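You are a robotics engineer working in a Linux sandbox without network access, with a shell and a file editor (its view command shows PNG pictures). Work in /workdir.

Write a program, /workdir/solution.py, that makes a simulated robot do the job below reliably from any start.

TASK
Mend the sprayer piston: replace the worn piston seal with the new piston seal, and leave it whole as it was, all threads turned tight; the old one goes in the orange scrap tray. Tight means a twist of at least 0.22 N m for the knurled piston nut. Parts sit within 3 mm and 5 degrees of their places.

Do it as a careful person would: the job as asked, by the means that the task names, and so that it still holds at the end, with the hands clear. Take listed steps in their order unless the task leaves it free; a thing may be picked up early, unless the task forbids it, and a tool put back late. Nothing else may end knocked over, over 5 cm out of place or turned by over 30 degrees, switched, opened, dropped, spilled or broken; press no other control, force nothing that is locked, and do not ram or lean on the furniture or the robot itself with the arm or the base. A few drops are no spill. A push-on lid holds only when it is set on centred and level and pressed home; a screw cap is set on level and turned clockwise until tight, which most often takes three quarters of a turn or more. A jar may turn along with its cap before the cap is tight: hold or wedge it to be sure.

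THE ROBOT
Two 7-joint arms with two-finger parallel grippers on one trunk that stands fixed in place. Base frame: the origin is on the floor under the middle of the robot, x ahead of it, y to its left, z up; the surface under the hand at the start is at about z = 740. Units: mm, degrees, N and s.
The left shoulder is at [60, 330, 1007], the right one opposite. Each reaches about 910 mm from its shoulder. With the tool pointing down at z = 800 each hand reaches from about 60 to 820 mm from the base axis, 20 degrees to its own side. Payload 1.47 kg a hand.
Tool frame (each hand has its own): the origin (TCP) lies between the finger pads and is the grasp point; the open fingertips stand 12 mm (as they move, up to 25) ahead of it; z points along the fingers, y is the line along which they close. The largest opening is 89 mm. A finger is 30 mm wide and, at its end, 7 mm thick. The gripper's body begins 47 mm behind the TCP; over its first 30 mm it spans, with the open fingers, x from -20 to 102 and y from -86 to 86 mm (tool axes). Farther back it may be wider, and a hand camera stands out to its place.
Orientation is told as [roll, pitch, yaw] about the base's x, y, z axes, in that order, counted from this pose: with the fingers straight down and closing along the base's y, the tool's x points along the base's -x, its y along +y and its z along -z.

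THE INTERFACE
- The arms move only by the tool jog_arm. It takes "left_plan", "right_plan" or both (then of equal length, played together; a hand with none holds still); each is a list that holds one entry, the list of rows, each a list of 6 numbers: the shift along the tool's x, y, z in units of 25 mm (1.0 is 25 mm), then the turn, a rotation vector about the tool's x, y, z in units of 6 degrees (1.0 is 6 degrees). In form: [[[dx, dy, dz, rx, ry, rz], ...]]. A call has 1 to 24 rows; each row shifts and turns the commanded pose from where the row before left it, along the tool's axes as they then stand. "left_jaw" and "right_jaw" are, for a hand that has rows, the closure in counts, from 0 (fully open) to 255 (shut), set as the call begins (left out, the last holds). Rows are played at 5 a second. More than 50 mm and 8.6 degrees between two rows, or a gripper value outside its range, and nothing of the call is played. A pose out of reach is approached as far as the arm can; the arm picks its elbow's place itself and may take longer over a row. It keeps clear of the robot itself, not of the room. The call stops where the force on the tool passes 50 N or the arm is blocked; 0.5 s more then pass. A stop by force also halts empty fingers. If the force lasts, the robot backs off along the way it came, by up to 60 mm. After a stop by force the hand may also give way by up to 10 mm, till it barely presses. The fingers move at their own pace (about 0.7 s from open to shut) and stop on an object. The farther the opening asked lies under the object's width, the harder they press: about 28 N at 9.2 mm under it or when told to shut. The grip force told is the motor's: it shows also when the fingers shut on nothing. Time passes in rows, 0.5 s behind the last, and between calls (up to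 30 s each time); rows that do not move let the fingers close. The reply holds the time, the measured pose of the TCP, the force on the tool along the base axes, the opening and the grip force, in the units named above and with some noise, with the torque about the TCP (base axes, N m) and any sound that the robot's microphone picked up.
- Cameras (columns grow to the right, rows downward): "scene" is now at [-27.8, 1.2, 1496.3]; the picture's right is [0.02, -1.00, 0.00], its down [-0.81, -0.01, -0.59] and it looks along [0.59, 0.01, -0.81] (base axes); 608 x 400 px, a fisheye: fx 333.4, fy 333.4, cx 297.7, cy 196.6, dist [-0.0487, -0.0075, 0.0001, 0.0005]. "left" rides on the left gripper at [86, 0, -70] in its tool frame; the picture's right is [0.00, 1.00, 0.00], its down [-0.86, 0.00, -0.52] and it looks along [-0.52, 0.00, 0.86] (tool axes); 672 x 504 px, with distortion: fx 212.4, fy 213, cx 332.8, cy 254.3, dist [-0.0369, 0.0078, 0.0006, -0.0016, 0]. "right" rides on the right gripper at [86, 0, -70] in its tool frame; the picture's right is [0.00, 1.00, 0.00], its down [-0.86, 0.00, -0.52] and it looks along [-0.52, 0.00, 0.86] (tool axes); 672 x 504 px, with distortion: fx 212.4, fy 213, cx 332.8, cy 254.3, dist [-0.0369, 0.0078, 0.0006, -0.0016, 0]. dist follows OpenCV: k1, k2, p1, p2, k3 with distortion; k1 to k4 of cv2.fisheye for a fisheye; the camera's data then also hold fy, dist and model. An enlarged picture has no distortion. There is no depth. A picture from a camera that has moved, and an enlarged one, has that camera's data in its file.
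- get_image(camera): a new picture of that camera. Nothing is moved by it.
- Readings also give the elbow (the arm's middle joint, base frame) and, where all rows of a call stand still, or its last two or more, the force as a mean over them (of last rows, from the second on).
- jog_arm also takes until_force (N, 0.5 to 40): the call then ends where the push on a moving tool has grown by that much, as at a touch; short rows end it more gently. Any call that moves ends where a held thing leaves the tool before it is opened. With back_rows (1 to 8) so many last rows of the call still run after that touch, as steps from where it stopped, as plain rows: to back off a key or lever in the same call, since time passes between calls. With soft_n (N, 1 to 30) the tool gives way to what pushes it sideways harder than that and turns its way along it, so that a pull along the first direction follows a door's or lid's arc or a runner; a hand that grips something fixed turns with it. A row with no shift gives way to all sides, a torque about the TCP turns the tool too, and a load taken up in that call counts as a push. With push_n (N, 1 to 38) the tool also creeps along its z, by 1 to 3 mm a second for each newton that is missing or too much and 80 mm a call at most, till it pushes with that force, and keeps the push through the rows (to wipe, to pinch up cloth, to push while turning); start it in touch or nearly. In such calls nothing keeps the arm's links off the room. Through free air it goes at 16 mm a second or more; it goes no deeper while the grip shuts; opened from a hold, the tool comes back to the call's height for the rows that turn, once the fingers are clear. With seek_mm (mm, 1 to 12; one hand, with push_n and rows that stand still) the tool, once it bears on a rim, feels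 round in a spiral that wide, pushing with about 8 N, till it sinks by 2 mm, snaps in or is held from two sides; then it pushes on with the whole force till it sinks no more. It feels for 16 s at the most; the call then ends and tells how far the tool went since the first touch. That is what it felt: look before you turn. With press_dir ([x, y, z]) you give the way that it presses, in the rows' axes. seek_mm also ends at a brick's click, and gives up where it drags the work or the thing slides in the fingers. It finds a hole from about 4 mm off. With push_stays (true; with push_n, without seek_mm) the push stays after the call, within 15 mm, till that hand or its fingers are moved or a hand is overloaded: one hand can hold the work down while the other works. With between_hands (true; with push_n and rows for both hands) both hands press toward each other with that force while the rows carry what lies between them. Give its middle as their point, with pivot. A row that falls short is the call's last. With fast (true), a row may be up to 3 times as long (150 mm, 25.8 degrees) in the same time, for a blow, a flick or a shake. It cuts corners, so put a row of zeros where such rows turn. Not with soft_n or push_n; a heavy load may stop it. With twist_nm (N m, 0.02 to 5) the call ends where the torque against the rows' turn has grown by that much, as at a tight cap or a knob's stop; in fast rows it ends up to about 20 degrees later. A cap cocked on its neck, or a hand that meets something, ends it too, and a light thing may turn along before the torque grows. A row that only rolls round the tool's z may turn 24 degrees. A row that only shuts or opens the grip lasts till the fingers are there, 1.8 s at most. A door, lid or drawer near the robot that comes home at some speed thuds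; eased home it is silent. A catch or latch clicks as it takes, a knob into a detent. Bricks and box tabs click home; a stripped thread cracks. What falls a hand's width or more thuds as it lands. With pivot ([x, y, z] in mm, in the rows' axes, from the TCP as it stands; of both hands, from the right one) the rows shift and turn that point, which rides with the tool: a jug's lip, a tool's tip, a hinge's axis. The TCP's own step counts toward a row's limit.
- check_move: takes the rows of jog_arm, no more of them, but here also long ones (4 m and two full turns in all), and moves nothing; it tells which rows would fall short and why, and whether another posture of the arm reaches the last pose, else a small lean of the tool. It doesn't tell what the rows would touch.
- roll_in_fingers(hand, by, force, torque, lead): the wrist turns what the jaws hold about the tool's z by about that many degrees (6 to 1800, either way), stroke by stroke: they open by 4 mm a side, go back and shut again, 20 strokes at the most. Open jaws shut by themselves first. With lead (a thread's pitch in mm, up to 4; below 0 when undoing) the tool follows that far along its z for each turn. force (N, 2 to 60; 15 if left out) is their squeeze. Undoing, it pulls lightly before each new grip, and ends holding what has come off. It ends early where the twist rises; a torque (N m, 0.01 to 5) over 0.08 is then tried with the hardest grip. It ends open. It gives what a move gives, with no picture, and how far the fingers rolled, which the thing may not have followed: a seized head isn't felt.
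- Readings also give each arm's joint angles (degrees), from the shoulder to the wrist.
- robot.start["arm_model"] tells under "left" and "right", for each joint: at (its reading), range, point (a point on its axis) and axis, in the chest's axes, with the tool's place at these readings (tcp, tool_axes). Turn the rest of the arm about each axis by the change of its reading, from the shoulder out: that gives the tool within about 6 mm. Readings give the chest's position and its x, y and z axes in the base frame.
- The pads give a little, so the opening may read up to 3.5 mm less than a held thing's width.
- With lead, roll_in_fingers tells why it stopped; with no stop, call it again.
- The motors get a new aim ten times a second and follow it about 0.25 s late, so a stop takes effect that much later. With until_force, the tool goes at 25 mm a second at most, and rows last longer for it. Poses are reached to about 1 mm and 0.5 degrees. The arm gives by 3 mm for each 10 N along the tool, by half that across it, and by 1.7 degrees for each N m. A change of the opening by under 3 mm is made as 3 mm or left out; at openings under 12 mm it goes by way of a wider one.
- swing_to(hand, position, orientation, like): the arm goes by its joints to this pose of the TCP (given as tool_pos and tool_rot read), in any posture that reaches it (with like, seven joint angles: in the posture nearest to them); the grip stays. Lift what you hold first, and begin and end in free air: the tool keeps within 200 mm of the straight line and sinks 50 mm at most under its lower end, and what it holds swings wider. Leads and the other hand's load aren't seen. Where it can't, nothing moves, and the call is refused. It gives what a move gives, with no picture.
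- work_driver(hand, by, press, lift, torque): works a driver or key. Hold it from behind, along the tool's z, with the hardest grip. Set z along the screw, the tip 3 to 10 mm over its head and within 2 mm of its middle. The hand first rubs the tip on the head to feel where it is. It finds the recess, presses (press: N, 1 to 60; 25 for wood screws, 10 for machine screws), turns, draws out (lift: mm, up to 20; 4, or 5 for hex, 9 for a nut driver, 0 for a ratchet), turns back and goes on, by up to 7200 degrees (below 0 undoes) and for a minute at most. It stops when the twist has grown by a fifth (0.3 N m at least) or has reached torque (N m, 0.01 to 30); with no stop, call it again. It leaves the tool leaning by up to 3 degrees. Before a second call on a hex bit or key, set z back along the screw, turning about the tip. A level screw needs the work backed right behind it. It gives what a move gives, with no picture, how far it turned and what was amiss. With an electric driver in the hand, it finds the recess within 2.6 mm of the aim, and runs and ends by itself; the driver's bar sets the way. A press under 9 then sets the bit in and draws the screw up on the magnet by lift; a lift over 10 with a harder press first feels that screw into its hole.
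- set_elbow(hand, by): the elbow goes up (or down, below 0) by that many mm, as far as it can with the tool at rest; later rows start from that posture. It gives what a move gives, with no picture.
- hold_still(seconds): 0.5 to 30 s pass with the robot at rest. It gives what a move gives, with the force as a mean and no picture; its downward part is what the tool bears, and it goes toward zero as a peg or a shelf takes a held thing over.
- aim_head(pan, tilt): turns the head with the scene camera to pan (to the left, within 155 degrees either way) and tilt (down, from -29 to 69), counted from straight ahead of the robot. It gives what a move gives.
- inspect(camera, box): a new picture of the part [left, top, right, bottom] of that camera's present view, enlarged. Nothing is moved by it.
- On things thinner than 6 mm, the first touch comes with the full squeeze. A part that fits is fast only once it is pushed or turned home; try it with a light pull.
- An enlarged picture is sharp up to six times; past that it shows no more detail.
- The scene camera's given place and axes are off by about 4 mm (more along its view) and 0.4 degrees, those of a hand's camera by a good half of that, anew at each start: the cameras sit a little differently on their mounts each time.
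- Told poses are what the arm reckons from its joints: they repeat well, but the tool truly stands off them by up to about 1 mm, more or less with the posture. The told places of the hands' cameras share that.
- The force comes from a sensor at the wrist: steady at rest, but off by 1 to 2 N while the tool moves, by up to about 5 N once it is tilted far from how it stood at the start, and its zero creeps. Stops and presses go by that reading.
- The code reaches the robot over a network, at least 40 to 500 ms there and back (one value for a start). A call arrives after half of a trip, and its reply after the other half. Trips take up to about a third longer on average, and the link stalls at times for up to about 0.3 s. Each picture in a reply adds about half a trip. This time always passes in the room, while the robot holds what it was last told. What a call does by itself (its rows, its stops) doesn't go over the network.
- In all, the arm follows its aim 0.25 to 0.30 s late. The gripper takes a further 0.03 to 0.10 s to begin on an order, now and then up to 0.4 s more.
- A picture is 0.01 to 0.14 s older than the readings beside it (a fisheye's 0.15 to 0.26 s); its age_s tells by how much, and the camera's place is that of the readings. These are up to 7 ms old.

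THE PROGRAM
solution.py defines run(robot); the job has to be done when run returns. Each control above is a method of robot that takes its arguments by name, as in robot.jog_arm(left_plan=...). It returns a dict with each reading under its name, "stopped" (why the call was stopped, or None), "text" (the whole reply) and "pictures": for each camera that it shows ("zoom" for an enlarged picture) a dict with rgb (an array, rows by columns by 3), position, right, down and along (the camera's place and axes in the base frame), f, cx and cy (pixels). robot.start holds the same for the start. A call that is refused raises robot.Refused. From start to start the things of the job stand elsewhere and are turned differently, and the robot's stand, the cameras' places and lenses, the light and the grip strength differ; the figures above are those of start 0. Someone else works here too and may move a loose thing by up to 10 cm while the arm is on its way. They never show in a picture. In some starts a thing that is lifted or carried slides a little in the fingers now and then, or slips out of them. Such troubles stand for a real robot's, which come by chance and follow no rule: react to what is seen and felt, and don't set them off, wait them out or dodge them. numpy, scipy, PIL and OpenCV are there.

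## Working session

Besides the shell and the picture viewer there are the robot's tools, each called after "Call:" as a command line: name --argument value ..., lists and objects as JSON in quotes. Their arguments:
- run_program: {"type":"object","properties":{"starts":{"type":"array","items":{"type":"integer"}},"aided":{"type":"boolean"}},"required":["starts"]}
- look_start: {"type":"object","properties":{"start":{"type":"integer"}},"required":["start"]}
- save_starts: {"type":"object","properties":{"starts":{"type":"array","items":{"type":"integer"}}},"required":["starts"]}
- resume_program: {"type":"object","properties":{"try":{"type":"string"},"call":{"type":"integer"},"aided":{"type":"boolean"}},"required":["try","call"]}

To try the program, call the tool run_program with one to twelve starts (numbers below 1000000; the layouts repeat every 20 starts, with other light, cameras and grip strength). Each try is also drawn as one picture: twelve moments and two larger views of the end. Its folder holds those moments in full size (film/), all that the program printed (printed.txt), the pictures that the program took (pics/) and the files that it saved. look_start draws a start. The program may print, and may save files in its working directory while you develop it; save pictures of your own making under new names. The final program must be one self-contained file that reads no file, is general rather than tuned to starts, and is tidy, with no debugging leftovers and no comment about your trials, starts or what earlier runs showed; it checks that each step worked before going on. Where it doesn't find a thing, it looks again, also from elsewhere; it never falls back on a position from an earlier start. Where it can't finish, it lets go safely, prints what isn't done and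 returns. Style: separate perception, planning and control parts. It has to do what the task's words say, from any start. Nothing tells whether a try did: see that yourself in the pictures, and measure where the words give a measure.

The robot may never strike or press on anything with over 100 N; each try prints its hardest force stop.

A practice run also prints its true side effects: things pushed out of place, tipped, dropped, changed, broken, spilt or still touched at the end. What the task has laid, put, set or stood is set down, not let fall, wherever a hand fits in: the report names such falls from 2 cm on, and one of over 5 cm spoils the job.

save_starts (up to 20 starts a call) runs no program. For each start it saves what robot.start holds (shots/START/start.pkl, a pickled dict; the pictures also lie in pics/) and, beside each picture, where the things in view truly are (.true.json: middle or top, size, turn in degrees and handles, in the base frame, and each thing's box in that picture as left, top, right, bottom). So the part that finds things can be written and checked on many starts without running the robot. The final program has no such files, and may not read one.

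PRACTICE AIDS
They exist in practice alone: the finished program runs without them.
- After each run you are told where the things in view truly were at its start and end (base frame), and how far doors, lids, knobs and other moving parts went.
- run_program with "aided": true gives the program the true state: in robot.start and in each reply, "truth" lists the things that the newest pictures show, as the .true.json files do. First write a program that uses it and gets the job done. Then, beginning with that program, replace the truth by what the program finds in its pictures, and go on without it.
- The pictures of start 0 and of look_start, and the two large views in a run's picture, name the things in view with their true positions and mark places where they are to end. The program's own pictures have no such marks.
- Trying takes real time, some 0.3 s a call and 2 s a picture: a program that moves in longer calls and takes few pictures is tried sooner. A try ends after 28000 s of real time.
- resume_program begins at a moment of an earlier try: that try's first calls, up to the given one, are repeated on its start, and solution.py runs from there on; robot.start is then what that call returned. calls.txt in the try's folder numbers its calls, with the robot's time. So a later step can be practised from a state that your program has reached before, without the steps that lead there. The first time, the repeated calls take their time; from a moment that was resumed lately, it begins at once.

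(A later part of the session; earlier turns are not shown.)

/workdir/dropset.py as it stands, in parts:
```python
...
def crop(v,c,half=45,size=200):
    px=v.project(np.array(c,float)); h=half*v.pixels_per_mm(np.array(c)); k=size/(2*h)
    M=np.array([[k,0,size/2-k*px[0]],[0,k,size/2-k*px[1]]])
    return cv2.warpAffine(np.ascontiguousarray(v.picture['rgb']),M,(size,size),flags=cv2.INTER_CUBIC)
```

View /workdir/v/end026.png

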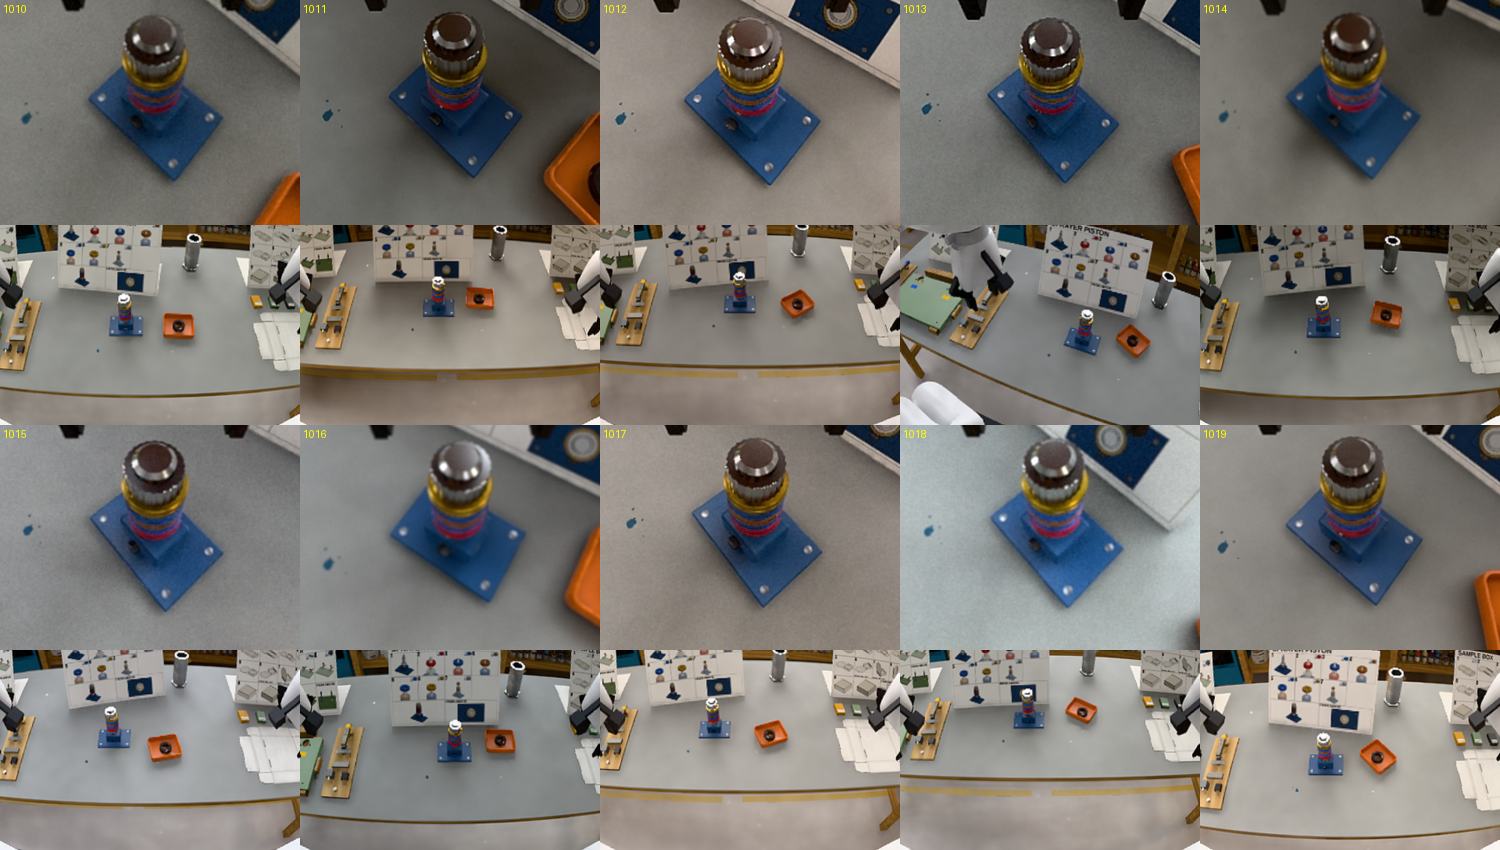

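Call:
run_program --starts '[48213,77104,130955,261738,309877,415226,502981,618449,703312,845560,921807,987651]'

```text
start 48213: the program ran to its end; ended at 614 s after 273 calls; force stops 0; side effects: none; picture: runs/027_start48213/film.png
truly, at the start (base frame, mm): new piston seal middle [412.0, 68.0, 747.0], turned -108.0 degrees; blue packing ring middle [540.0, 120.0, 821.0], turned -90.0 degrees; leather packing ring middle [540.0, 120.0, 832.0], turned -90.0 degrees; blue packing ring middle [540.0, 120.0, 843.0], turned -90.0 degrees; brass gland middle [540.0, 120.0, 855.0], turned -90.0 degrees; knurled piston nut middle [540.0, 120.0, 875.0], turned -90.0 degrees; worn piston seal middle [540.0, 120.0, 809.0], turned -90.0 degrees; scrap top [603.0, -62.0, 744.0], turned -119.0 degrees; arm cover middle [430.0, 506.0, 757.0], turned -90.0 degrees; door buffer middle [380.0, 535.0, 752.0], turned -90.0 degrees; orange scrap tray middle [603.0, -62.0, 752.0], turned -119.0 degrees; flange cover middle [477.0, 535.0, 755.0], turned -90.0 degrees; hinge damper middle [427.0, 564.0, 762.0], turned -90.0 degrees
truly, at the end (base frame, mm): new piston seal middle [540.0, 120.0, 809.0], turned -95.0 degrees; blue packing ring middle [540.0, 120.0, 821.0], turned -111.0 degrees; leather packing ring middle [540.0, 120.0, 832.0], turned -98.0 degrees; blue packing ring middle [540.0, 120.0, 843.0], turned -75.0 degrees; brass gland middle [540.0, 120.0, 855.0], turned -105.0 degrees; knurled piston nut middle [540.0, 120.0, 875.0], turned 143.0 degrees; worn piston seal middle [600.0, -64.0, 751.0], turned -16.0 degrees; scrap top [603.0, -62.0, 744.0], turned -119.0 degrees; white sample box right front ear middle [370.0, -441.0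, 741.0], turned to -0.0 degrees (shut 90.0, open 0.0); white sample box inner wall middle [475.0, -390.0, 741.0], turned to 0.0 degrees (shut 90.0, open 0.0); arm cover middle [430.0, 506.0, 757.0], turned -90.0 degrees; white sample box wall top middle [475.0, -416.0, 741.0], turned to -0.0 degrees (shut 90.0, open 0.0); door buffer middle [380.0, 535.0, 752.0], turned -90.0 degrees; white sample box front wall middle [475.0, -443.0, 741.0], turned to -0.0 degrees (shut 90.0, open 0.0); white sample box right side middle [370.0, -548.0, 741.0], turned to 0.0 degrees (shut 90.0, open 0.0); hinge damper middle [427.0, 564.0, 762.0], turned -90.0 degrees
truly, parts that move: white sample box right front ear turns from 90 (shut) to 0 (open) degrees: -0 at the start, -0 to -0 on the way, -0 at the end; white sample box inner wall turns from 90 (shut) to 0 (open) degrees: 0 at the start, 0 to 0 on the way, 0 at the end; white sample box wall top turns from 90 (shut) to 0 (open) degrees: -0 at the start, -0 to -0 on the way, -0 at the end; white sample box front wall turns from 90 (shut) to 0 (open) degrees: -0 at the start, -0 to -0 on the way, -0 at the end; white sample box right side turns from 90 (shut) to 0 (open) degrees: 0 at the start, 0 to 0 on the way, 0 at the end; white sample box left front ear turns from 90 (shut) to 0 (open) degrees: -0 at the start, -0 to -0 on the way, -0 at the end
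The nut has borne a twist of 0.45 N m.
The piston is whole on its new seal, the nut is tight and the worn seal is in the scrap tray.

start 77104: the program ran to its end; ended at 631 s after 293 calls; force stops 0; side effects: none; picture: runs/027_start77104/film.png
truly, at the start (base frame, mm): new piston seal middle [640.0, -1.0, 747.0], turned 136.0 degrees; blue packing ring middle [540.0, 20.0, 821.0], turned -90.0 degrees; leather packing ring middle [540.0, 20.0, 832.0], turned -90.0 degrees; blue packing ring middle [540.0, 20.0, 843.0], turned -90.0 degrees; brass gland middle [540.0, 20.0, 855.0], turned -90.0 degrees; knurled piston nut middle [540.0, 20.0, 875.0], turned -90.0 degrees; worn piston seal middle [540.0, 20.0, 809.0], turned -90.0 degrees; scrap top [569.0, -156.0, 744.0], turned 69.0 degrees; orange scrap tray middle [569.0, -156.0, 752.0], turned 69.0 degrees; arm cover middle [430.0, 406.0, 757.0], turned -90.0 degrees; white sample box inner wall middle [475.0, -489.0, 741.0], turned to 0.0 degrees (shut 90.0, open 0.0); door buffer middle [380.0, 435.0, 752.0], turned -90.0 degrees
truly, at the end (base frame, mm): new piston seal middle [540.0, 20.0, 809.0], turned 165.0 degrees; blue packing ring middle [540.0, 20.0, 821.0], turned -100.0 degrees; leather packing ring middle [540.0, 20.0, 832.0], turned -91.0 degrees; blue packing ring middle [540.0, 20.0, 843.0], turned -75.0 degrees; brass gland middle [540.0, 20.0, 855.0], turned -100.0 degrees; knurled piston nut middle [540.0, 20.0, 875.0], turned 133.0 degrees; worn piston seal middle [560.0, -147.0, 751.0], turned -141.0 degrees; scrap top [569.0, -156.0, 744.0], turned 69.0 degrees; door buffer middle [380.0, 435.0, 752.0], turned -90.0 degrees; arm cover middle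 [430.0, 406.0, 757.0], turned -90.0 degrees; hinge damper middle [427.0, 464.0, 762.0], turned -90.0 degrees; flange cover middle [477.0, 435.0, 755.0], turned -90.0 degrees; fittings board middle [505.0, 435.0, 752.0], turned -90.0 degrees; white sample box right front ear middle [370.0, -541.0, 741.0], turned to -0.0 degrees (shut 90.0, open 0.0); white sample box inner wall middle [475.0, -489.0, 741.0], turned to 0.0 degrees (shut 90.0, open 0.0); white sample box wall top middle [475.0, -516.0, 741.0], turned to -0.0 degrees (shut 90.0, open 0.0)
truly, parts that move: white sample box inner wall turns from 90 (shut) to 0 (open) degrees: 0 at the start, 0 to 0 on the way, 0 at the end; white sample box right front ear turns from 90 (shut) to 0 (open) degrees: -0 at the start, -0 to -0 on the way, -0 at the end; white sample box wall top turns from 90 (shut) to 0 (open) degrees: -0 at the start, -0 to -0 on the way, -0 at the end; white sample box front wall turns from 90 (shut) to 0 (open) degrees: -0 at the start, -0 to -0 on the way, -0 at the end; white sample box left front ear turns from 90 (shut) to 0 (open) degrees: -0 at the start, -0 to -0 on the way, -0 at the end
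The nut has borne a twist of 0.48 N m.
The piston is whole on its new seal, the nut is tight and the worn seal is in the scrap tray.

start 130955: the program ran to its end; ended at 578 s after 274 calls; force stops 0; side effects: none; picture: runs/027_start130955/film.png
truly, at the start (base frame, mm): new piston seal middle [698.0, 107.0, 747.0], turned 6.0 degrees; blue packing ring middle [590.0, 120.0, 821.0], turned -90.0 degrees; leather packing ring middle [590.0, 120.0, 832.0], turned -90.0 degrees; blue packing ring middle [590.0, 120.0, 843.0], turned -90.0 degrees; brass gland middle [590.0, 120.0, 855.0], turned -90.0 degrees; knurled piston nut middle [590.0, 120.0, 875.0], turned -90.0 degrees; worn piston seal middle [590.0, 120.0, 809.0], turned -90.0 degrees; scrap top [543.0, -66.0, 744.0], turned -79.0 degrees; orange scrap tray middle [543.0, -66.0, 752.0], turned -79.0 degrees
truly, at the end (base frame, mm): new piston seal middle [590.0, 120.0, 809.0], turned 3.0 degrees; blue packing ring middle [590.0, 120.0, 821.0], turned -105.0 degrees; leather packing ring middle [590.0, 120.0, 832.0], turned -90.0 degrees; blue packing ring middle [590.0, 120.0, 843.0], turned -105.0 degrees; brass gland middle [590.0, 120.0, 855.0], turned -80.0 degrees; knurled piston nut middle [590.0, 120.0, 875.0], turned 137.0 degrees; worn piston seal middle [542.0, -68.0, 751.0], turned -100.0 degrees; scrap top [543.0, -66.0, 744.0], turned -79.0 degrees; white sample box right front ear middle [420.0, -441.0, 741.0], turned to -0.0 degrees (shut 90.0, open 0.0); door buffer middle [430.0, 535.0, 752.0], turned -90.0 degrees; arm cover middle [480.0, 506.0, 757.0], turned -90.0 degrees; white sample box inner wall middle [525.0, -390.0, 741.0], turned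 to 0.0 degrees (shut 90.0, open 0.0); white sample box wall top middle [525.0, -416.0, 741.0], turned to -0.0 degrees (shut 90.0, open 0.0); white sample box front wall middle [525.0, -443.0, 741.0], turned to -0.0 degrees (shut 90.0, open 0.0); white sample box right side middle [420.0, -548.0, 741.0], turned to 0.0 degrees (shut 90.0, open 0.0); hinge damper middle [477.0, 564.0, 762.0], turned -90.0 degrees
truly, parts that move: white sample box right front ear turns from 90 (shut) to 0 (open) degrees: -0 at the start, -0 to -0 on the way, -0 at the end; white sample box inner wall turns from 90 (shut) to 0 (open) degrees: 0 at the start, 0 to 0 on the way, 0 at the end; white sample box wall top turns from 90 (shut) to 0 (open) degrees: -0 at the start, -0 to -0 on the way, -0 at the end; white sample box front wall turns from 90 (shut) to 0 (open) degrees: -0 at the start, -0 to -0 on the way, -0 at the end; white sample box right side turns from 90 (shut) to 0 (open) degrees: 0 at the start, 0 to 0 on the way, 0 at the end; white sample box left front ear turns from 90 (shut) to 0 (open) degrees: -0 at the start, -0 to -0 on the way, -0 at the end
The nut has borne a twist of 0.40 N m.
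The piston is whole on its new seal, the nut is tight and the worn seal is in the scrap tray.

start 261738: the program ran to its end; ended at 744 s after 321 calls; force stops 0; side effects: none; picture: runs/027_start261738/film.png
truly, at the start (base frame, mm): new piston seal middle [580.0, -201.0, 747.0], turned 62.0 degrees; blue packing ring middle [690.0, 70.0, 821.0], turned -90.0 degrees; leather packing ring middle [690.0, 70.0, 832.0], turned -90.0 degrees; blue packing ring middle [690.0, 70.0, 843.0], turned -90.0 degrees; brass gland middle [690.0, 70.0, 855.0], turned -90.0 degrees; knurled piston nut middle [690.0, 70.0, 875.0], turned -90.0 degrees; worn piston seal middle [690.0, 70.0, 809.0], turned -90.0 degrees; scrap top [736.0, -143.0, 744.0], turned -123.0 degrees
truly, at the end (base frame, mm): new piston seal middle [690.0, 70.0, 809.0], turned 78.0 degrees; blue packing ring middle [690.0, 70.0, 821.0], turned -116.0 degrees; leather packing ring middle [690.0, 70.0, 832.0], turned -93.0 degrees; blue packing ring middle [690.0, 70.0, 843.0], turned -93.0 degrees; brass gland middle [690.0, 70.0, 855.0], turned -78.0 degrees; knurled piston nut middle [690.0, 70.0, 875.0], turned -126.0 degrees; worn piston seal middle [726.0, -148.0, 751.0], turned -118.0 degrees; scrap top [736.0, -143.0, 744.0], turned -123.0 degrees; door buffer middle [530.0, 485.0, 752.0], turned -90.0 degrees; white sample box right front ear middle [520.0, -491.0, 741.0], turned to -0.0 degrees (shut 90.0, open 0.0)
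truly, parts that move: white sample box right front ear turns from 90 (shut) to 0 (open) degrees: -0 at the start, -0 to -0 on the way, -0 at the end; white sample box inner wall turns from 90 (shut) to 0 (open) degrees: 0 at the start, 0 to 0 on the way, 0 at the end; white sample box wall top turns from 90 (shut) to 0 (open) degrees: -0 at the start, -0 to -0 on the way, -0 at the end; white sample box left front ear turns from 90 (shut) to 0 (open) degrees: -0 at the start, -0 to -0 on the way, -0 at the end; white sample box front wall turns from 90 (shut) to 0 (open) degrees: -0 at the start, -0 to -0 on the way, -0 at the end
The blue packing ring has slipped out of the fingers; looking for it.
The nut has borne a twist of 0.39 N m.
The piston is whole on its new seal, the nut is tight and the worn seal is in the scrap tray.

start 309877: the program ran to its end; ended at 685 s after 288 calls; force stops 0; side effects: none; picture: runs/027_start309877/film.png
truly, at the start (base frame, mm): new piston seal middle [550.0, 38.0, 747.0], turned -113.0 degrees; blue packing ring middle [640.0, 120.0, 821.0], turned -90.0 degrees; leather packing ring middle [640.0, 120.0, 832.0], turned -90.0 degrees; blue packing ring middle [640.0, 120.0, 843.0], turned -90.0 degrees; brass gland middle [640.0, 120.0, 855.0], turned -90.0 degrees; knurled piston nut middle [640.0, 120.0, 875.0], turned -90.0 degrees; worn piston seal middle [640.0, 120.0, 809.0], turned -90.0 degrees; scrap top [612.0, -95.0, 744.0], turned -71.0 degrees
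truly, at the end (base frame, mm): new piston seal middle [640.0, 120.0, 809.0], turned -134.0 degrees; blue packing ring middle [640.0, 120.0, 821.0], turned -105.0 degrees; leather packing ring middle [640.0, 120.0, 832.0], turned -76.0 degrees; blue packing ring middle [640.0, 120.0, 843.0], turned -94.0 degrees; brass gland middle [640.0, 120.0, 855.0], turned -100.0 degrees; knurled piston nut middle [640.0, 120.0, 875.0], turned 140.0 degrees; worn piston seal middle [605.0, -93.0, 751.0], turned -93.0 degrees; scrap top [612.0, -95.0, 744.0], turned -71.0 degrees; white sample box right front ear middle [470.0, -441.0, 741.0], turned to -0.0 degrees (shut 90.0, open 0.0); door buffer middle [480.0, 535.0, 752.0], turned -90.0 degrees; arm cover middle [530.0, 506.0, 757.0], turned -90.0 degrees; white sample box right side middle [470.0, -548.0, 741.0], turned to 0.0 degrees (shut 90.0, open 0.0); white sample box inner wall middle [575.0, -390.0, 741.0], turned to 0.0 degrees (shut 90.0, open 0.0)
truly, parts that move: white sample box right front ear turns from 90 (shut) to 0 (open) degrees: -0 at the start, -0 to -0 on the way, -0 at the end; white sample box right side turns from 90 (shut) to 0 (open) degrees: 0 at the start, 0 to 0 on the way, 0 at the end; white sample box inner wall turns from 90 (shut) to 0 (open) degrees: 0 at the start, 0 to 0 on the way, 0 at the end; white sample box wall top turns from 90 (shut) to 0 (open) degrees: -0 at the start, -0 to -0 on the way, -0 at the end; white sample box front wall turns from 90 (shut) to 0 (open) degrees: -0 at the start, -0 to -0 on the way, -0 at the end; white sample box left front ear turns from 90 (shut) to 0 (open) degrees: -0 at the start, -0 to -0 on the way, -0 at the end
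The nut has borne a twist of 0.46 N m.
The piston is whole on its new seal, the nut is tight and the worn seal is in the scrap tray.

start 415226: the program ran to its end; ended at 596 s after 283 calls; force stops 0; side effects: none; picture: runs/027_start415226/film.png
truly, at the start (base frame, mm): new piston seal middle [596.0, -111.0, 747.0], turned -32.0 degrees; blue packing ring middle [640.0, 120.0, 821.0], turned -90.0 degrees; leather packing ring middle [640.0, 120.0, 832.0], turned -90.0 degrees; blue packing ring middle [640.0, 120.0, 843.0], turned -90.0 degrees; brass gland middle [640.0, 120.0, 855.0], turned -90.0 degrees; knurled piston nut middle [640.0, 120.0, 875.0], turned -90.0 degrees; worn piston seal middle [640.0, 120.0, 809.0], turned -90.0 degrees; scrap top [497.0, 57.0, 744.0], turned 50.0 degrees; orange scrap tray middle [497.0, 57.0, 752.0], turned 50.0 degrees
truly, at the end (base frame, mm): new piston seal middle [640.0, 120.0, 809.0], turned -13.0 degrees; blue packing ring middle [640.0, 120.0, 821.0], turned -113.0 degrees; leather packing ring middle [640.0, 120.0, 832.0], turned -114.0 degrees; blue packing ring middle [640.0, 120.0, 843.0], turned -103.0 degrees; brass gland middle [640.0, 120.0, 855.0], turned -85.0 degrees; knurled piston nut middle [640.0, 120.0, 875.0], turned 129.0 degrees; worn piston seal middle [496.0, 57.0, 751.0], turned -32.0 degrees; scrap top [497.0, 57.0, 744.0], turned 50.0 degrees; white sample box right front ear middle [470.0, -441.0, 741.0], turned to -0.0 degrees (shut 90.0, open 0.0); door buffer middle [480.0, 535.0, 752.0], turned -90.0 degrees; arm cover middle [530.0, 506.0, 757.0], turned -90.0 degrees; white sample box right side middle [470.0, -548.0, 741.0], turned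 to 0.0 degrees (shut 90.0, open 0.0); white sample box inner wall middle [575.0, -389.0, 741.0], turned to 0.0 degrees (shut 90.0, open 0.0)
truly, parts that move: white sample box right front ear turns from 90 (shut) to 0 (open) degrees: -0 at the start, -0 to -0 on the way, -0 at the end; white sample box right side turns from 90 (shut) to 0 (open) degrees: 0 at the start, 0 to 0 on the way, 0 at the end; white sample box inner wall turns from 90 (shut) to 0 (open) degrees: 0 at the start, 0 to 0 on the way, 0 at the end; white sample box wall top turns from 90 (shut) to 0 (open) degrees: -0 at the start, -0 to -0 on the way, -0 at the end; white sample box front wall turns from 90 (shut) to 0 (open) degrees: -0 at the start, -0 to -0 on the way, -0 at the end; white sample box left front ear turns from 90 (shut) to 0 (open) degrees: -0 at the start, -0 to -0 on the way, -0 at the end
The brass gland has slipped out of the fingers; looking for it.
The nut has borne a twist of 0.52 N m.
The piston is whole on its new seal, the nut is tight and the worn seal is in the scrap tray.

start 502981: the program ran to its end; ended at 699 s after 314 calls; force stops 0; side effects: none; picture: runs/027_start502981/film.png
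truly, at the start (base frame, mm): new piston seal middle [541.0, 2.0, 747.0], turned -131.0 degrees; blue packing ring middle [540.0, 120.0, 821.0], turned -90.0 degrees; leather packing ring middle [540.0, 120.0, 832.0], turned -90.0 degrees; blue packing ring middle [540.0, 120.0, 843.0], turned -90.0 degrees; brass gland middle [540.0, 120.0, 855.0], turned -90.0 degrees; knurled piston nut middle [540.0, 120.0, 875.0], turned -90.0 degrees; worn piston seal middle [540.0, 120.0, 809.0], turned -90.0 degrees; scrap top [616.0, -138.0, 744.0], turned 171.0 degrees; leaflet middle [694.0, 206.0, 873.0], turned -87.0 degrees; white sample box inner wall middle [475.0, -389.0, 741.0], turned to 0.0 degrees (shut 90.0, open 0.0); orange scrap tray middle [616.0, -138.0, 752.0], turned 171.0 degrees; white sample box wall top middle [475.0, -416.0, 741.0], turned to -0.0 degrees (shut 90.0, open 0.0); white sample box right front ear middle [370.0, -441.0, 741.0], turned to -0.0 degrees (shut 90.0, open 0.0); white sample box front wall middle [475.0, -443.0, 741.0], turned to -0.0 degrees (shut 90.0, open 0.0); white sample box left front ear middle [580.0, -441.0, 741.0], turned to -0.0 degrees (shut 90.0, open 0.0); arm cover middle [430.0, 506.0, 757.0], turned -90.0 degrees
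truly, at the end (base frame, mm): new piston seal middle [540.0, 120.0, 809.0], turned -154.0 degrees; blue packing ring middle [540.0, 120.0, 821.0], turned -70.0 degrees; leather packing ring middle [540.0, 120.0, 832.0], turned -99.0 degrees; blue packing ring middle [540.0, 120.0, 843.0], turned -105.0 degrees; brass gland middle [540.0, 121.0, 855.0], turned -74.0 degrees; knurled piston nut middle [540.0, 120.0, 875.0], turned 144.0 degrees; worn piston seal middle [615.0, -141.0, 751.0], turned -159.0 degrees; scrap top [616.0, -138.0, 744.0], turned 171.0 degrees; white sample box right front ear middle [370.0, -441.0, 741.0], turned to -0.0 degrees (shut 90.0, open 0.0); white sample box inner wall middle [475.0, -389.0, 741.0], turned to 0.0 degrees (shut 90.0, open 0.0); arm cover middle [430.0, 506.0, 757.0], turned -90.0 degrees; white sample box wall top middle [475.0, -416.0, 741.0], turned to -0.0 degrees (shut 90.0, open 0.0); door buffer middle [380.0, 535.0, 752.0], turned -90.0 degrees; white sample box front wall middle [475.0, -443.0, 741.0], turned to -0.0 degrees (shut 90.0, open 0.0); white sample box right side middle [370.0, -548.0, 741.0], turned to 0.0 degrees (shut 90.0, open 0.0); hinge damper middle [427.0, 564.0, 762.0], turned -90.0 degrees
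truly, parts that move: white sample box inner wall turns from 90 (shut) to 0 (open) degrees: 0 at the start, 0 to 0 on the way, 0 at the end; white sample box wall top turns from 90 (shut) to 0 (open) degrees: -0 at the start, -0 to -0 on the way, -0 at the end; white sample box right front ear turns from 90 (shut) to 0 (open) degrees: -0 at the start, -0 to -0 on the way, -0 at the end; white sample box front wall turns from 90 (shut) to 0 (open) degrees: -0 at the start, -0 to -0 on the way, -0 at the end; white sample box left front ear turns from 90 (shut) to 0 (open) degrees: -0 at the start, -0 to -0 on the way, -0 at the end; white sample box right side turns from 90 (shut) to 0 (open) degrees: 0 at the start, 0 to 0 on the way, 0 at the end
The nut has borne a twist of 0.42 N m.
The piston is whole on its new seal, the nut is tight and the worn seal is in the scrap tray.

start 618449: the program ran to its end; ended at 605 s after 292 calls; force stops 0; side effects: none; picture: runs/027_start618449/film.png
truly, at the start (base frame, mm): new piston seal middle [491.0, -51.0, 747.0], turned 125.0 degrees; blue packing ring middle [640.0, 70.0, 821.0], turned -90.0 degrees; leather packing ring middle [640.0, 70.0, 832.0], turned -90.0 degrees; blue packing ring middle [640.0, 70.0, 843.0], turned -90.0 degrees; brass gland middle [640.0, 70.0, 855.0], turned -90.0 degrees; knurled piston nut middle [640.0, 70.0, 875.0], turned -90.0 degrees; worn piston seal middle [640.0, 70.0, 809.0], turned -90.0 degrees; scrap top [505.0, -188.0, 744.0], turned -6.0 degrees; green cupboard door middle [575.0, 770.0, 761.0], turned -90.0 degrees; hinge damper middle [527.0, 514.0, 762.0], turned -90.0 degrees; door buffer middle [480.0, 485.0, 752.0], turned -90.0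 degrees; flange cover middle [577.0, 485.0, 755.0], turned -90.0 degrees; arm cover middle [530.0, 456.0, 757.0], turned -90.0 degrees; fittings board middle [605.0, 485.0, 752.0], turned -90.0 degrees; yellow taped hinge middle [686.0, 485.0, 766.0], turned -90.0 degrees; orange scrap tray middle [505.0, -188.0, 752.0], turned -6.0 degrees
truly, at the end (base frame, mm): new piston seal middle [640.0, 70.0, 809.0], turned 146.0 degrees; blue packing ring middle [640.0, 70.0, 821.0], turned -105.0 degrees; leather packing ring middle [640.0, 70.0, 832.0], turned -112.0 degrees; blue packing ring middle [640.0, 70.0, 843.0], turned -93.0 degrees; brass gland middle [640.0, 70.0, 855.0], turned -99.0 degrees; knurled piston nut middle [640.0, 70.0, 875.0], turned -128.0 degrees; worn piston seal middle [503.0, -191.0, 751.0], turned -53.0 degrees; scrap top [505.0, -188.0, 744.0], turned -6.0 degrees; door buffer middle [480.0, 485.0, 752.0], turned -90.0 degrees; arm cover middle [530.0, 456.0, 757.0], turned -90.0 degrees; white sample box right front ear middle [470.0, -491.0, 741.0], turned to -0.0 degrees (shut 90.0, open 0.0); orange scrap tray middle [505.0, -188.0, 752.0], turned -6.0 degrees; hinge damper middle [527.0, 514.0, 762.0], turned -90.0 degrees
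truly, parts that move: white sample box right front ear turns from 90 (shut) to 0 (open) degrees: -0 at the start, -0 to -0 on the way, -0 at the end; white sample box inner wall turns from 90 (shut) to 0 (open) degrees: 0 at the start, 0 to 0 on the way, 0 at the end; white sample box wall top turns from 90 (shut) to 0 (open) degrees: -0 at the start, -0 to -0 on the way, -0 at the end; white sample box front wall turns from 90 (shut) to 0 (open) degrees: -0 at the start, -0 to -0 on the way, -0 at the end; white sample box left front ear turns from 90 (shut) to 0 (open) degrees: -0 at the start, -0 to -0 on the way, -0 at the end; white sample box right side turns from 90 (shut) to 0 (open) degrees: 0 at the start, 0 to 0 on the way, 0 at the end
The worn piston seal has slipped out of the fingers; looking for it.
The nut has borne a twist of 0.45 N m.
The piston is whole on its new seal, the nut is tight and the worn seal is in the scrap tray.

start 703312: the program ran to its end; ended at 848 s after 403 calls; force stops 0; side effects: none; picture: runs/027_start703312/film.png
truly, at the start (base frame, mm): new piston seal middle [566.0, -19.0, 747.0], turned 73.0 degrees; blue packing ring middle [640.0, 20.0, 821.0], turned -90.0 degrees; leather packing ring middle [640.0, 20.0, 832.0], turned -90.0 degrees; blue packing ring middle [640.0, 20.0, 843.0], turned -90.0 degrees; brass gland middle [640.0, 20.0, 855.0], turned -90.0 degrees; knurled piston nut middle [640.0, 20.0, 875.0], turned -90.0 degrees; worn piston seal middle [640.0, 20.0, 809.0], turned -90.0 degrees; scrap top [636.0, -203.0, 744.0], turned -59.0 degrees
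truly, at the end (base frame, mm): new piston seal middle [640.0, 20.0, 809.0], turned 146.0 degrees; blue packing ring middle [640.0, 20.0, 821.0], turned -79.0 degrees; leather packing ring middle [640.0, 20.0, 832.0], turned -78.0 degrees; blue packing ring middle [640.0, 20.0, 843.0], turned -95.0 degrees; brass gland middle [640.0, 20.0, 855.0], turned -106.0 degrees; knurled piston nut middle [640.0, 20.0, 875.0], turned 127.0 degrees; worn piston seal middle [632.0, -204.0, 751.0], turned -167.0 degrees; scrap top [636.0, -203.0, 744.0], turned -59.0 degrees; door buffer middle [480.0, 435.0, 752.0], turned -90.0 degrees; arm cover middle [530.0, 406.0, 757.0], turned -90.0 degrees; hinge damper middle [527.0, 464.0, 762.0], turned -90.0 degrees; white sample box right front ear middle [470.0, -541.0, 741.0], turned to -0.0 degrees (shut 90.0, open 0.0); flange cover middle [577.0, 435.0, 755.0], turned -90.0 degrees
truly, parts that move: white sample box right front ear turns from 90 (shut) to 0 (open) degrees: -0 at the start, -0 to -0 on the way, -0 at the end; white sample box inner wall turns from 90 (shut) to 0 (open) degrees: 0 at the start, 0 to 0 on the way, 0 at the end; white sample box wall top turns from 90 (shut) to 0 (open) degrees: -0 at the start, -0 to -0 on the way, -0 at the end; white sample box left front ear turns from 90 (shut) to 0 (open) degrees: -0 at the start, -0 to -0 on the way, -0 at the end; white sample box front wall turns from 90 (shut) to 0 (open) degrees: -0 at the start, -0 to -0 on the way, -0 at the end
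The brass gland has slipped out of the fingers; looking for it.
The new piston seal has slipped out of the fingers; looking for it.
The blue packing ring has slipped out of the fingers; looking for it.
The brass gland has slipped out of the fingers; looking for it.
The knurled piston nut has slipped out of the fingers; looking for it.
The nut has borne a twist of 0.50 N m.
The piston is whole on its new seal, the nut is tight and the worn seal is in the scrap tray.

start 845560: the program ran to its end; ended at 618 s after 277 calls; force stops 0; side effects: none; picture: runs/027_start845560/film.png
truly, at the start (base frame, mm): new piston seal middle [328.0, 33.0, 747.0], turned -145.0 degrees; blue packing ring middle [490.0, 70.0, 821.0], turned -90.0 degrees; leather packing ring middle [490.0, 70.0, 832.0], turned -90.0 degrees; blue packing ring middle [490.0, 70.0, 843.0], turned -90.0 degrees; brass gland middle [490.0, 70.0, 855.0], turned -90.0 degrees; knurled piston nut middle [490.0, 70.0, 875.0], turned -90.0 degrees; worn piston seal middle [490.0, 70.0, 809.0], turned -90.0 degrees; scrap top [495.0, -100.0, 744.0], turned 176.0 degrees; orange scrap tray middle [495.0, -100.0, 752.0], turned 176.0 degrees; white sample box inner wall middle [425.0, -439.0, 741.0], turned to 0.0 degrees (shut 90.0, open 0.0); white sample box wall top middle [425.0, -466.0, 741.0], turned to -0.0 degrees (shut 90.0, open 0.0)
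truly, at the end (base frame, mm): new piston seal middle [490.0, 70.0, 809.0], turned -127.0 degrees; blue packing ring middle [490.0, 70.0, 821.0], turned -115.0 degrees; leather packing ring middle [490.0, 70.0, 832.0], turned -69.0 degrees; blue packing ring middle [490.0, 70.0, 843.0], turned -105.0 degrees; brass gland middle [490.0, 70.0, 855.0], turned -86.0 degrees; knurled piston nut middle [490.0, 70.0, 875.0], turned 117.0 degrees; worn piston seal middle [493.0, -102.0, 751.0], turned -75.0 degrees; scrap top [495.0, -100.0, 744.0], turned 176.0 degrees; arm cover middle [380.0, 456.0, 757.0], turned -90.0 degrees; door buffer middle [330.0, 485.0, 752.0], turned -90.0 degrees; hinge damper middle [377.0, 514.0, 762.0], turned -90.0 degrees; white sample box inner wall middle [425.0, -439.0, 741.0], turned to 0.0 degrees (shut 90.0, open 0.0); white sample box right front ear middle [320.0, -491.0, 741.0], turned to -0.0 degrees (shut 90.0, open 0.0); flange cover middle [427.0, 485.0, 755.0], turned -90.0 degrees; white sample box wall top middle [425.0, -466.0, 741.0], turned to -0.0 degrees (shut 90.0, open 0.0); white sample box front wall middle [425.0, -493.0, 741.0], turned to -0.0 degrees (shut 90.0, open 0.0)
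truly, parts that move: white sample box inner wall turns from 90 (shut) to 0 (open) degrees: 0 at the start, 0 to 0 on the way, 0 at the end; white sample box wall top turns from 90 (shut) to 0 (open) degrees: -0 at the start, -0 to -0 on the way, -0 at the end; white sample box right front ear turns from 90 (shut) to 0 (open) degrees: -0 at the start, -0 to -0 on the way, -0 at the end; white sample box front wall turns from 90 (shut) to 0 (open) degrees: -0 at the start, -0 to -0 on the way, -0 at the end; white sample box right side turns from 90 (shut) to 0 (open) degrees: 0 at the start, 0 to 0 on the way, 0 at the end; white sample box left front ear turns from 90 (shut) to 0 (open) degrees: -0 at the start, -0 to -0 on the way, -0 at the end
The nut has borne a twist of 0.47 N m.
The piston is whole on its new seal, the nut is tight and the worn seal is in the scrap tray.

start 921807: the program ran to its end; ended at 638 s after 289 calls; force stops 0; side effects: none; picture: runs/027_start921807/film.png
truly, at the start (base frame, mm): new piston seal middle [412.0, 7.0, 747.0], turned -158.0 degrees; blue packing ring middle [540.0, -30.0, 821.0], turned -90.0 degrees; leather packing ring middle [540.0, -30.0, 832.0], turned -90.0 degrees; blue packing ring middle [540.0, -30.0, 843.0], turned -90.0 degrees; brass gland middle [540.0, -30.0, 855.0], turned -90.0 degrees; knurled piston nut middle [540.0, -30.0, 875.0], turned -90.0 degrees; worn piston seal middle [540.0, -30.0, 809.0], turned -90.0 degrees; scrap top [524.0, -185.0, 744.0], turned 24.0 degrees; orange scrap tray middle [524.0, -185.0, 752.0], turned 24.0 degrees
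truly, at the end (base frame, mm): new piston seal middle [540.0, -30.0, 809.0], turned -152.0 degrees; blue packing ring middle [540.0, -30.0, 821.0], turned -110.0 degrees; leather packing ring middle [540.0, -30.0, 832.0], turned -100.0 degrees; blue packing ring middle [540.0, -30.0, 843.0], turned -61.0 degrees; brass gland middle [540.0, -30.0, 855.0], turned -81.0 degrees; knurled piston nut middle [540.0, -30.0, 875.0], turned 117.0 degrees; worn piston seal middle [520.0, -184.0, 751.0], turned -37.0 degrees; scrap top [524.0, -185.0, 744.0], turned 24.0 degrees; door buffer middle [380.0, 385.0, 752.0], turned -90.0 degrees; arm cover middle [430.0, 356.0, 757.0], turned -90.0 degrees; hinge damper middle [427.0, 414.0, 762.0], turned -90.0 degrees; flange cover middle [477.0, 385.0, 755.0], turned -90.0 degrees; fittings board middle [505.0, 385.0, 752.0], turned -90.0 degrees; yellow taped hinge middle [586.0, 385.0, 766.0], turned -90.0 degrees; orange scrap tray middle [524.0, -185.0, 752.0], turned 24.0 degrees; white sample box inner wall middle [475.0, -540.0, 741.0], turned to 0.0 degrees (shut 90.0, open 0.0)
truly, parts that move: white sample box inner wall turns from 90 (shut) to 0 (open) degrees: 0 at the start, 0 to 0 on the way, 0 at the end; white sample box right front ear turns from 90 (shut) to 0 (open) degrees: -0 at the start, -0 to -0 on the way, -0 at the end; white sample box wall top turns from 90 (shut) to 0 (open) degrees: -0 at the start, -0 to -0 on the way, -0 at the end; white sample box left front ear turns from 90 (shut) to 0 (open) degrees: -0 at the start, -0 to -0 on the way, -0 at the end; white sample box front wall turns from 90 (shut) to 0 (open) degrees: -0 at the start, -0 to -0 on the way, -0 at the end
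The nut has borne a twist of 0.44 N m.
The piston is whole on its new seal, the nut is tight and the worn seal is in the scrap tray.

start 987651: the program ran to its end; ended at 608 s after 293 calls; force stops 0; side effects: none; picture: runs/027_start987651/film.png
truly, at the start (base frame, mm): new piston seal middle [502.0, 24.0, 747.0], turned -116.0 degrees; blue packing ring middle [640.0, 20.0, 821.0], turned -90.0 degrees; leather packing ring middle [640.0, 20.0, 832.0], turned -90.0 degrees; blue packing ring middle [640.0, 20.0, 843.0], turned -90.0 degrees; brass gland middle [640.0, 20.0, 855.0], turned -90.0 degrees; knurled piston nut middle [640.0, 20.0, 875.0], turned -90.0 degrees; worn piston seal middle [640.0, 20.0, 809.0], turned -90.0 degrees; scrap top [681.0, -143.0, 744.0], turned -95.0 degrees
truly, at the end (base frame, mm): new piston seal middle [640.0, 20.0, 809.0], turned -109.0 degrees; blue packing ring middle [640.0, 20.0, 821.0], turned -110.0 degrees; leather packing ring middle [640.0, 20.0, 832.0], turned -100.0 degrees; blue packing ring middle [640.0, 20.0, 843.0], turned -75.0 degrees; brass gland middle [640.0, 20.0, 855.0], turned -91.0 degrees; knurled piston nut middle [640.0, 20.0, 875.0], turned 125.0 degrees; worn piston seal middle [680.0, -143.0, 751.0], turned -82.0 degrees; scrap top [681.0, -143.0, 744.0], turned -95.0 degrees; door buffer middle [480.0, 435.0, 752.0], turned -90.0 degrees; arm cover middle [530.0, 406.0, 757.0], turned -90.0 degrees; hinge damper middle [527.0, 464.0, 762.0], turned -90.0 degrees; white sample box right front ear middle [470.0, -541.0, 741.0], turned to -0.0 degrees (shut 90.0, open 0.0); flange cover middle [577.0, 435.0, 755.0], turned -90.0 degrees
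truly, parts that move: white sample box right front ear turns from 90 (shut) to 0 (open) degrees: -0 at the start, -0 to -0 on the way, -0 at the end; white sample box inner wall turns from 90 (shut) to 0 (open) degrees: 0 at the start, 0 to 0 on the way, 0 at the end; white sample box wall top turns from 90 (shut) to 0 (open) degrees: -0 at the start, -0 to -0 on the way, -0 at the end; white sample box front wall turns from 90 (shut) to 0 (open) degrees: -0 at the start, -0 to -0 on the way, -0 at the end; white sample box left front ear turns from 90 (shut) to 0 (open) degrees: -0 at the start, -0 to -0 on the way, -0 at the end
The nut has borne a twist of 0.44 N m.
The piston is whole on its new seal, the nut is tight and the worn seal is in the scrap tray.
```

```bash
cd /workdir && md5sum solution.py runs/026_start1010/solution.py runs/027_start987651/solution.py && grep -c slipped runs/02[67]_*/printed.txt | awk -F: '{s+=$2; n+=($2>0)} END{print s" slips in "n" of "NR}' && grep -ho "twist of [0-9.]*" runs/02[67]_*/printed.txt | sort | sed -n '1p;$p' && python3 - <<'E'
from PIL import Image, ImageDraw
import glob
W=250
im=Image.new('RGB',(W*6,(188+166)*2))
for i,d in enumerate(sorted(glob.glob('runs/027_*'),key=lambda d:int(d.split('start')[1]))):
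    fs=sorted(f for f in glob.glob(d+'/pics/*.png') if 'left' in f or 'right' in f)
    p=Image.open(fs[-1]).convert('RGB').crop((216,110,456,290)).resize((W,188),Image.LANCZOS).rotate(180)
    ImageDraw.Draw(p).text((3,3),d.split('start')[1],fill=(255,255,0))
    e=Image.open(sorted(glob.glob(d+'/film/*.png'))[-1]).convert('RGB')
    w,h=e.size
    e=e.crop((int(w*.2),int(h*.2),int(w*.8),int(h*.8))).resize((W,166),Image.LANCZOS)
    x,y=i%6*W,i//6*354
    im.paste(p,(x,y)); im.paste(e,(x,y+188))
im.save('v/end027.png')
E
```

```text
53b5d563046664a78d6ed2feeed15541  solution.py
53b5d563046664a78d6ed2feeed15541  runs/026_start1010/solution.py
53b5d563046664a78d6ed2feeed15541  runs/027_start987651/solution.py
15 slips in 9 of 22
twist of 0.39
twist of 0.53
```

View /workdir/v/end027.png

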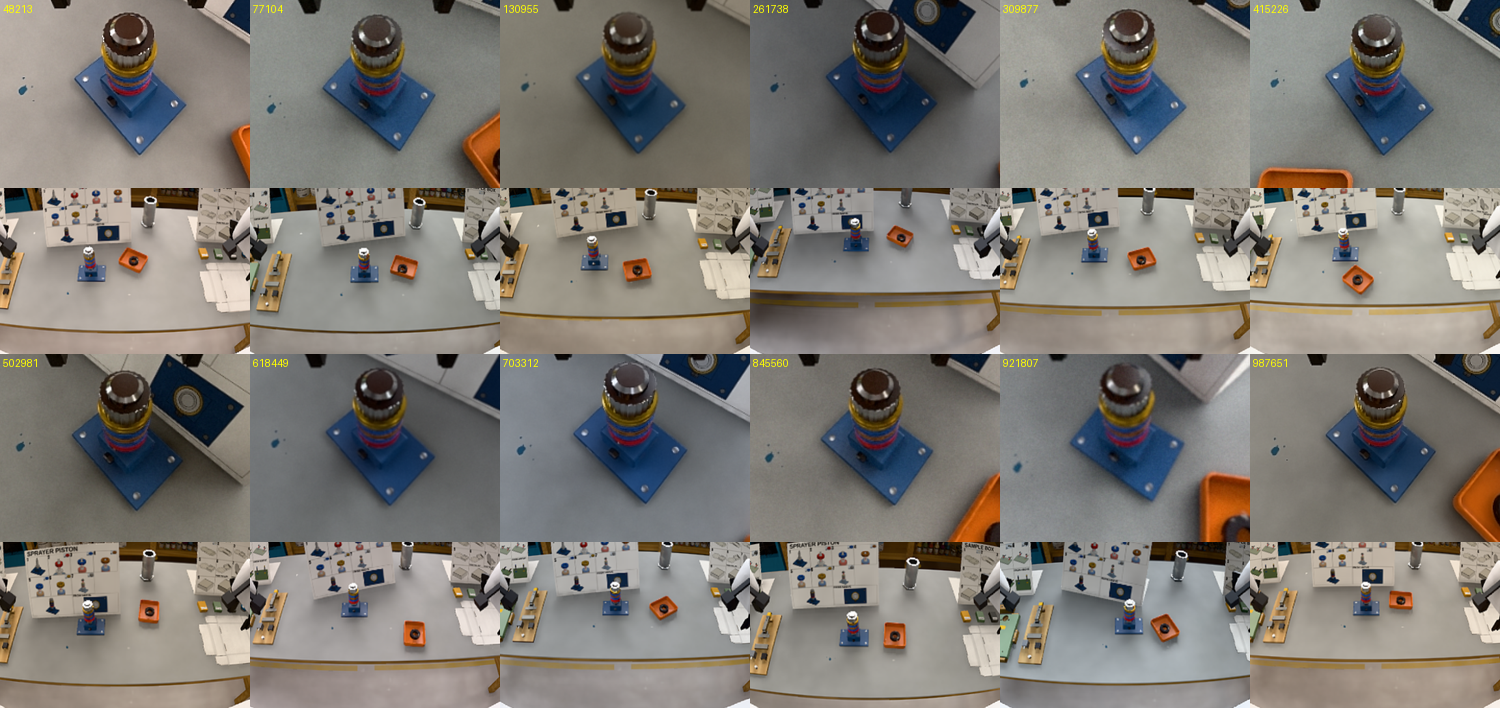

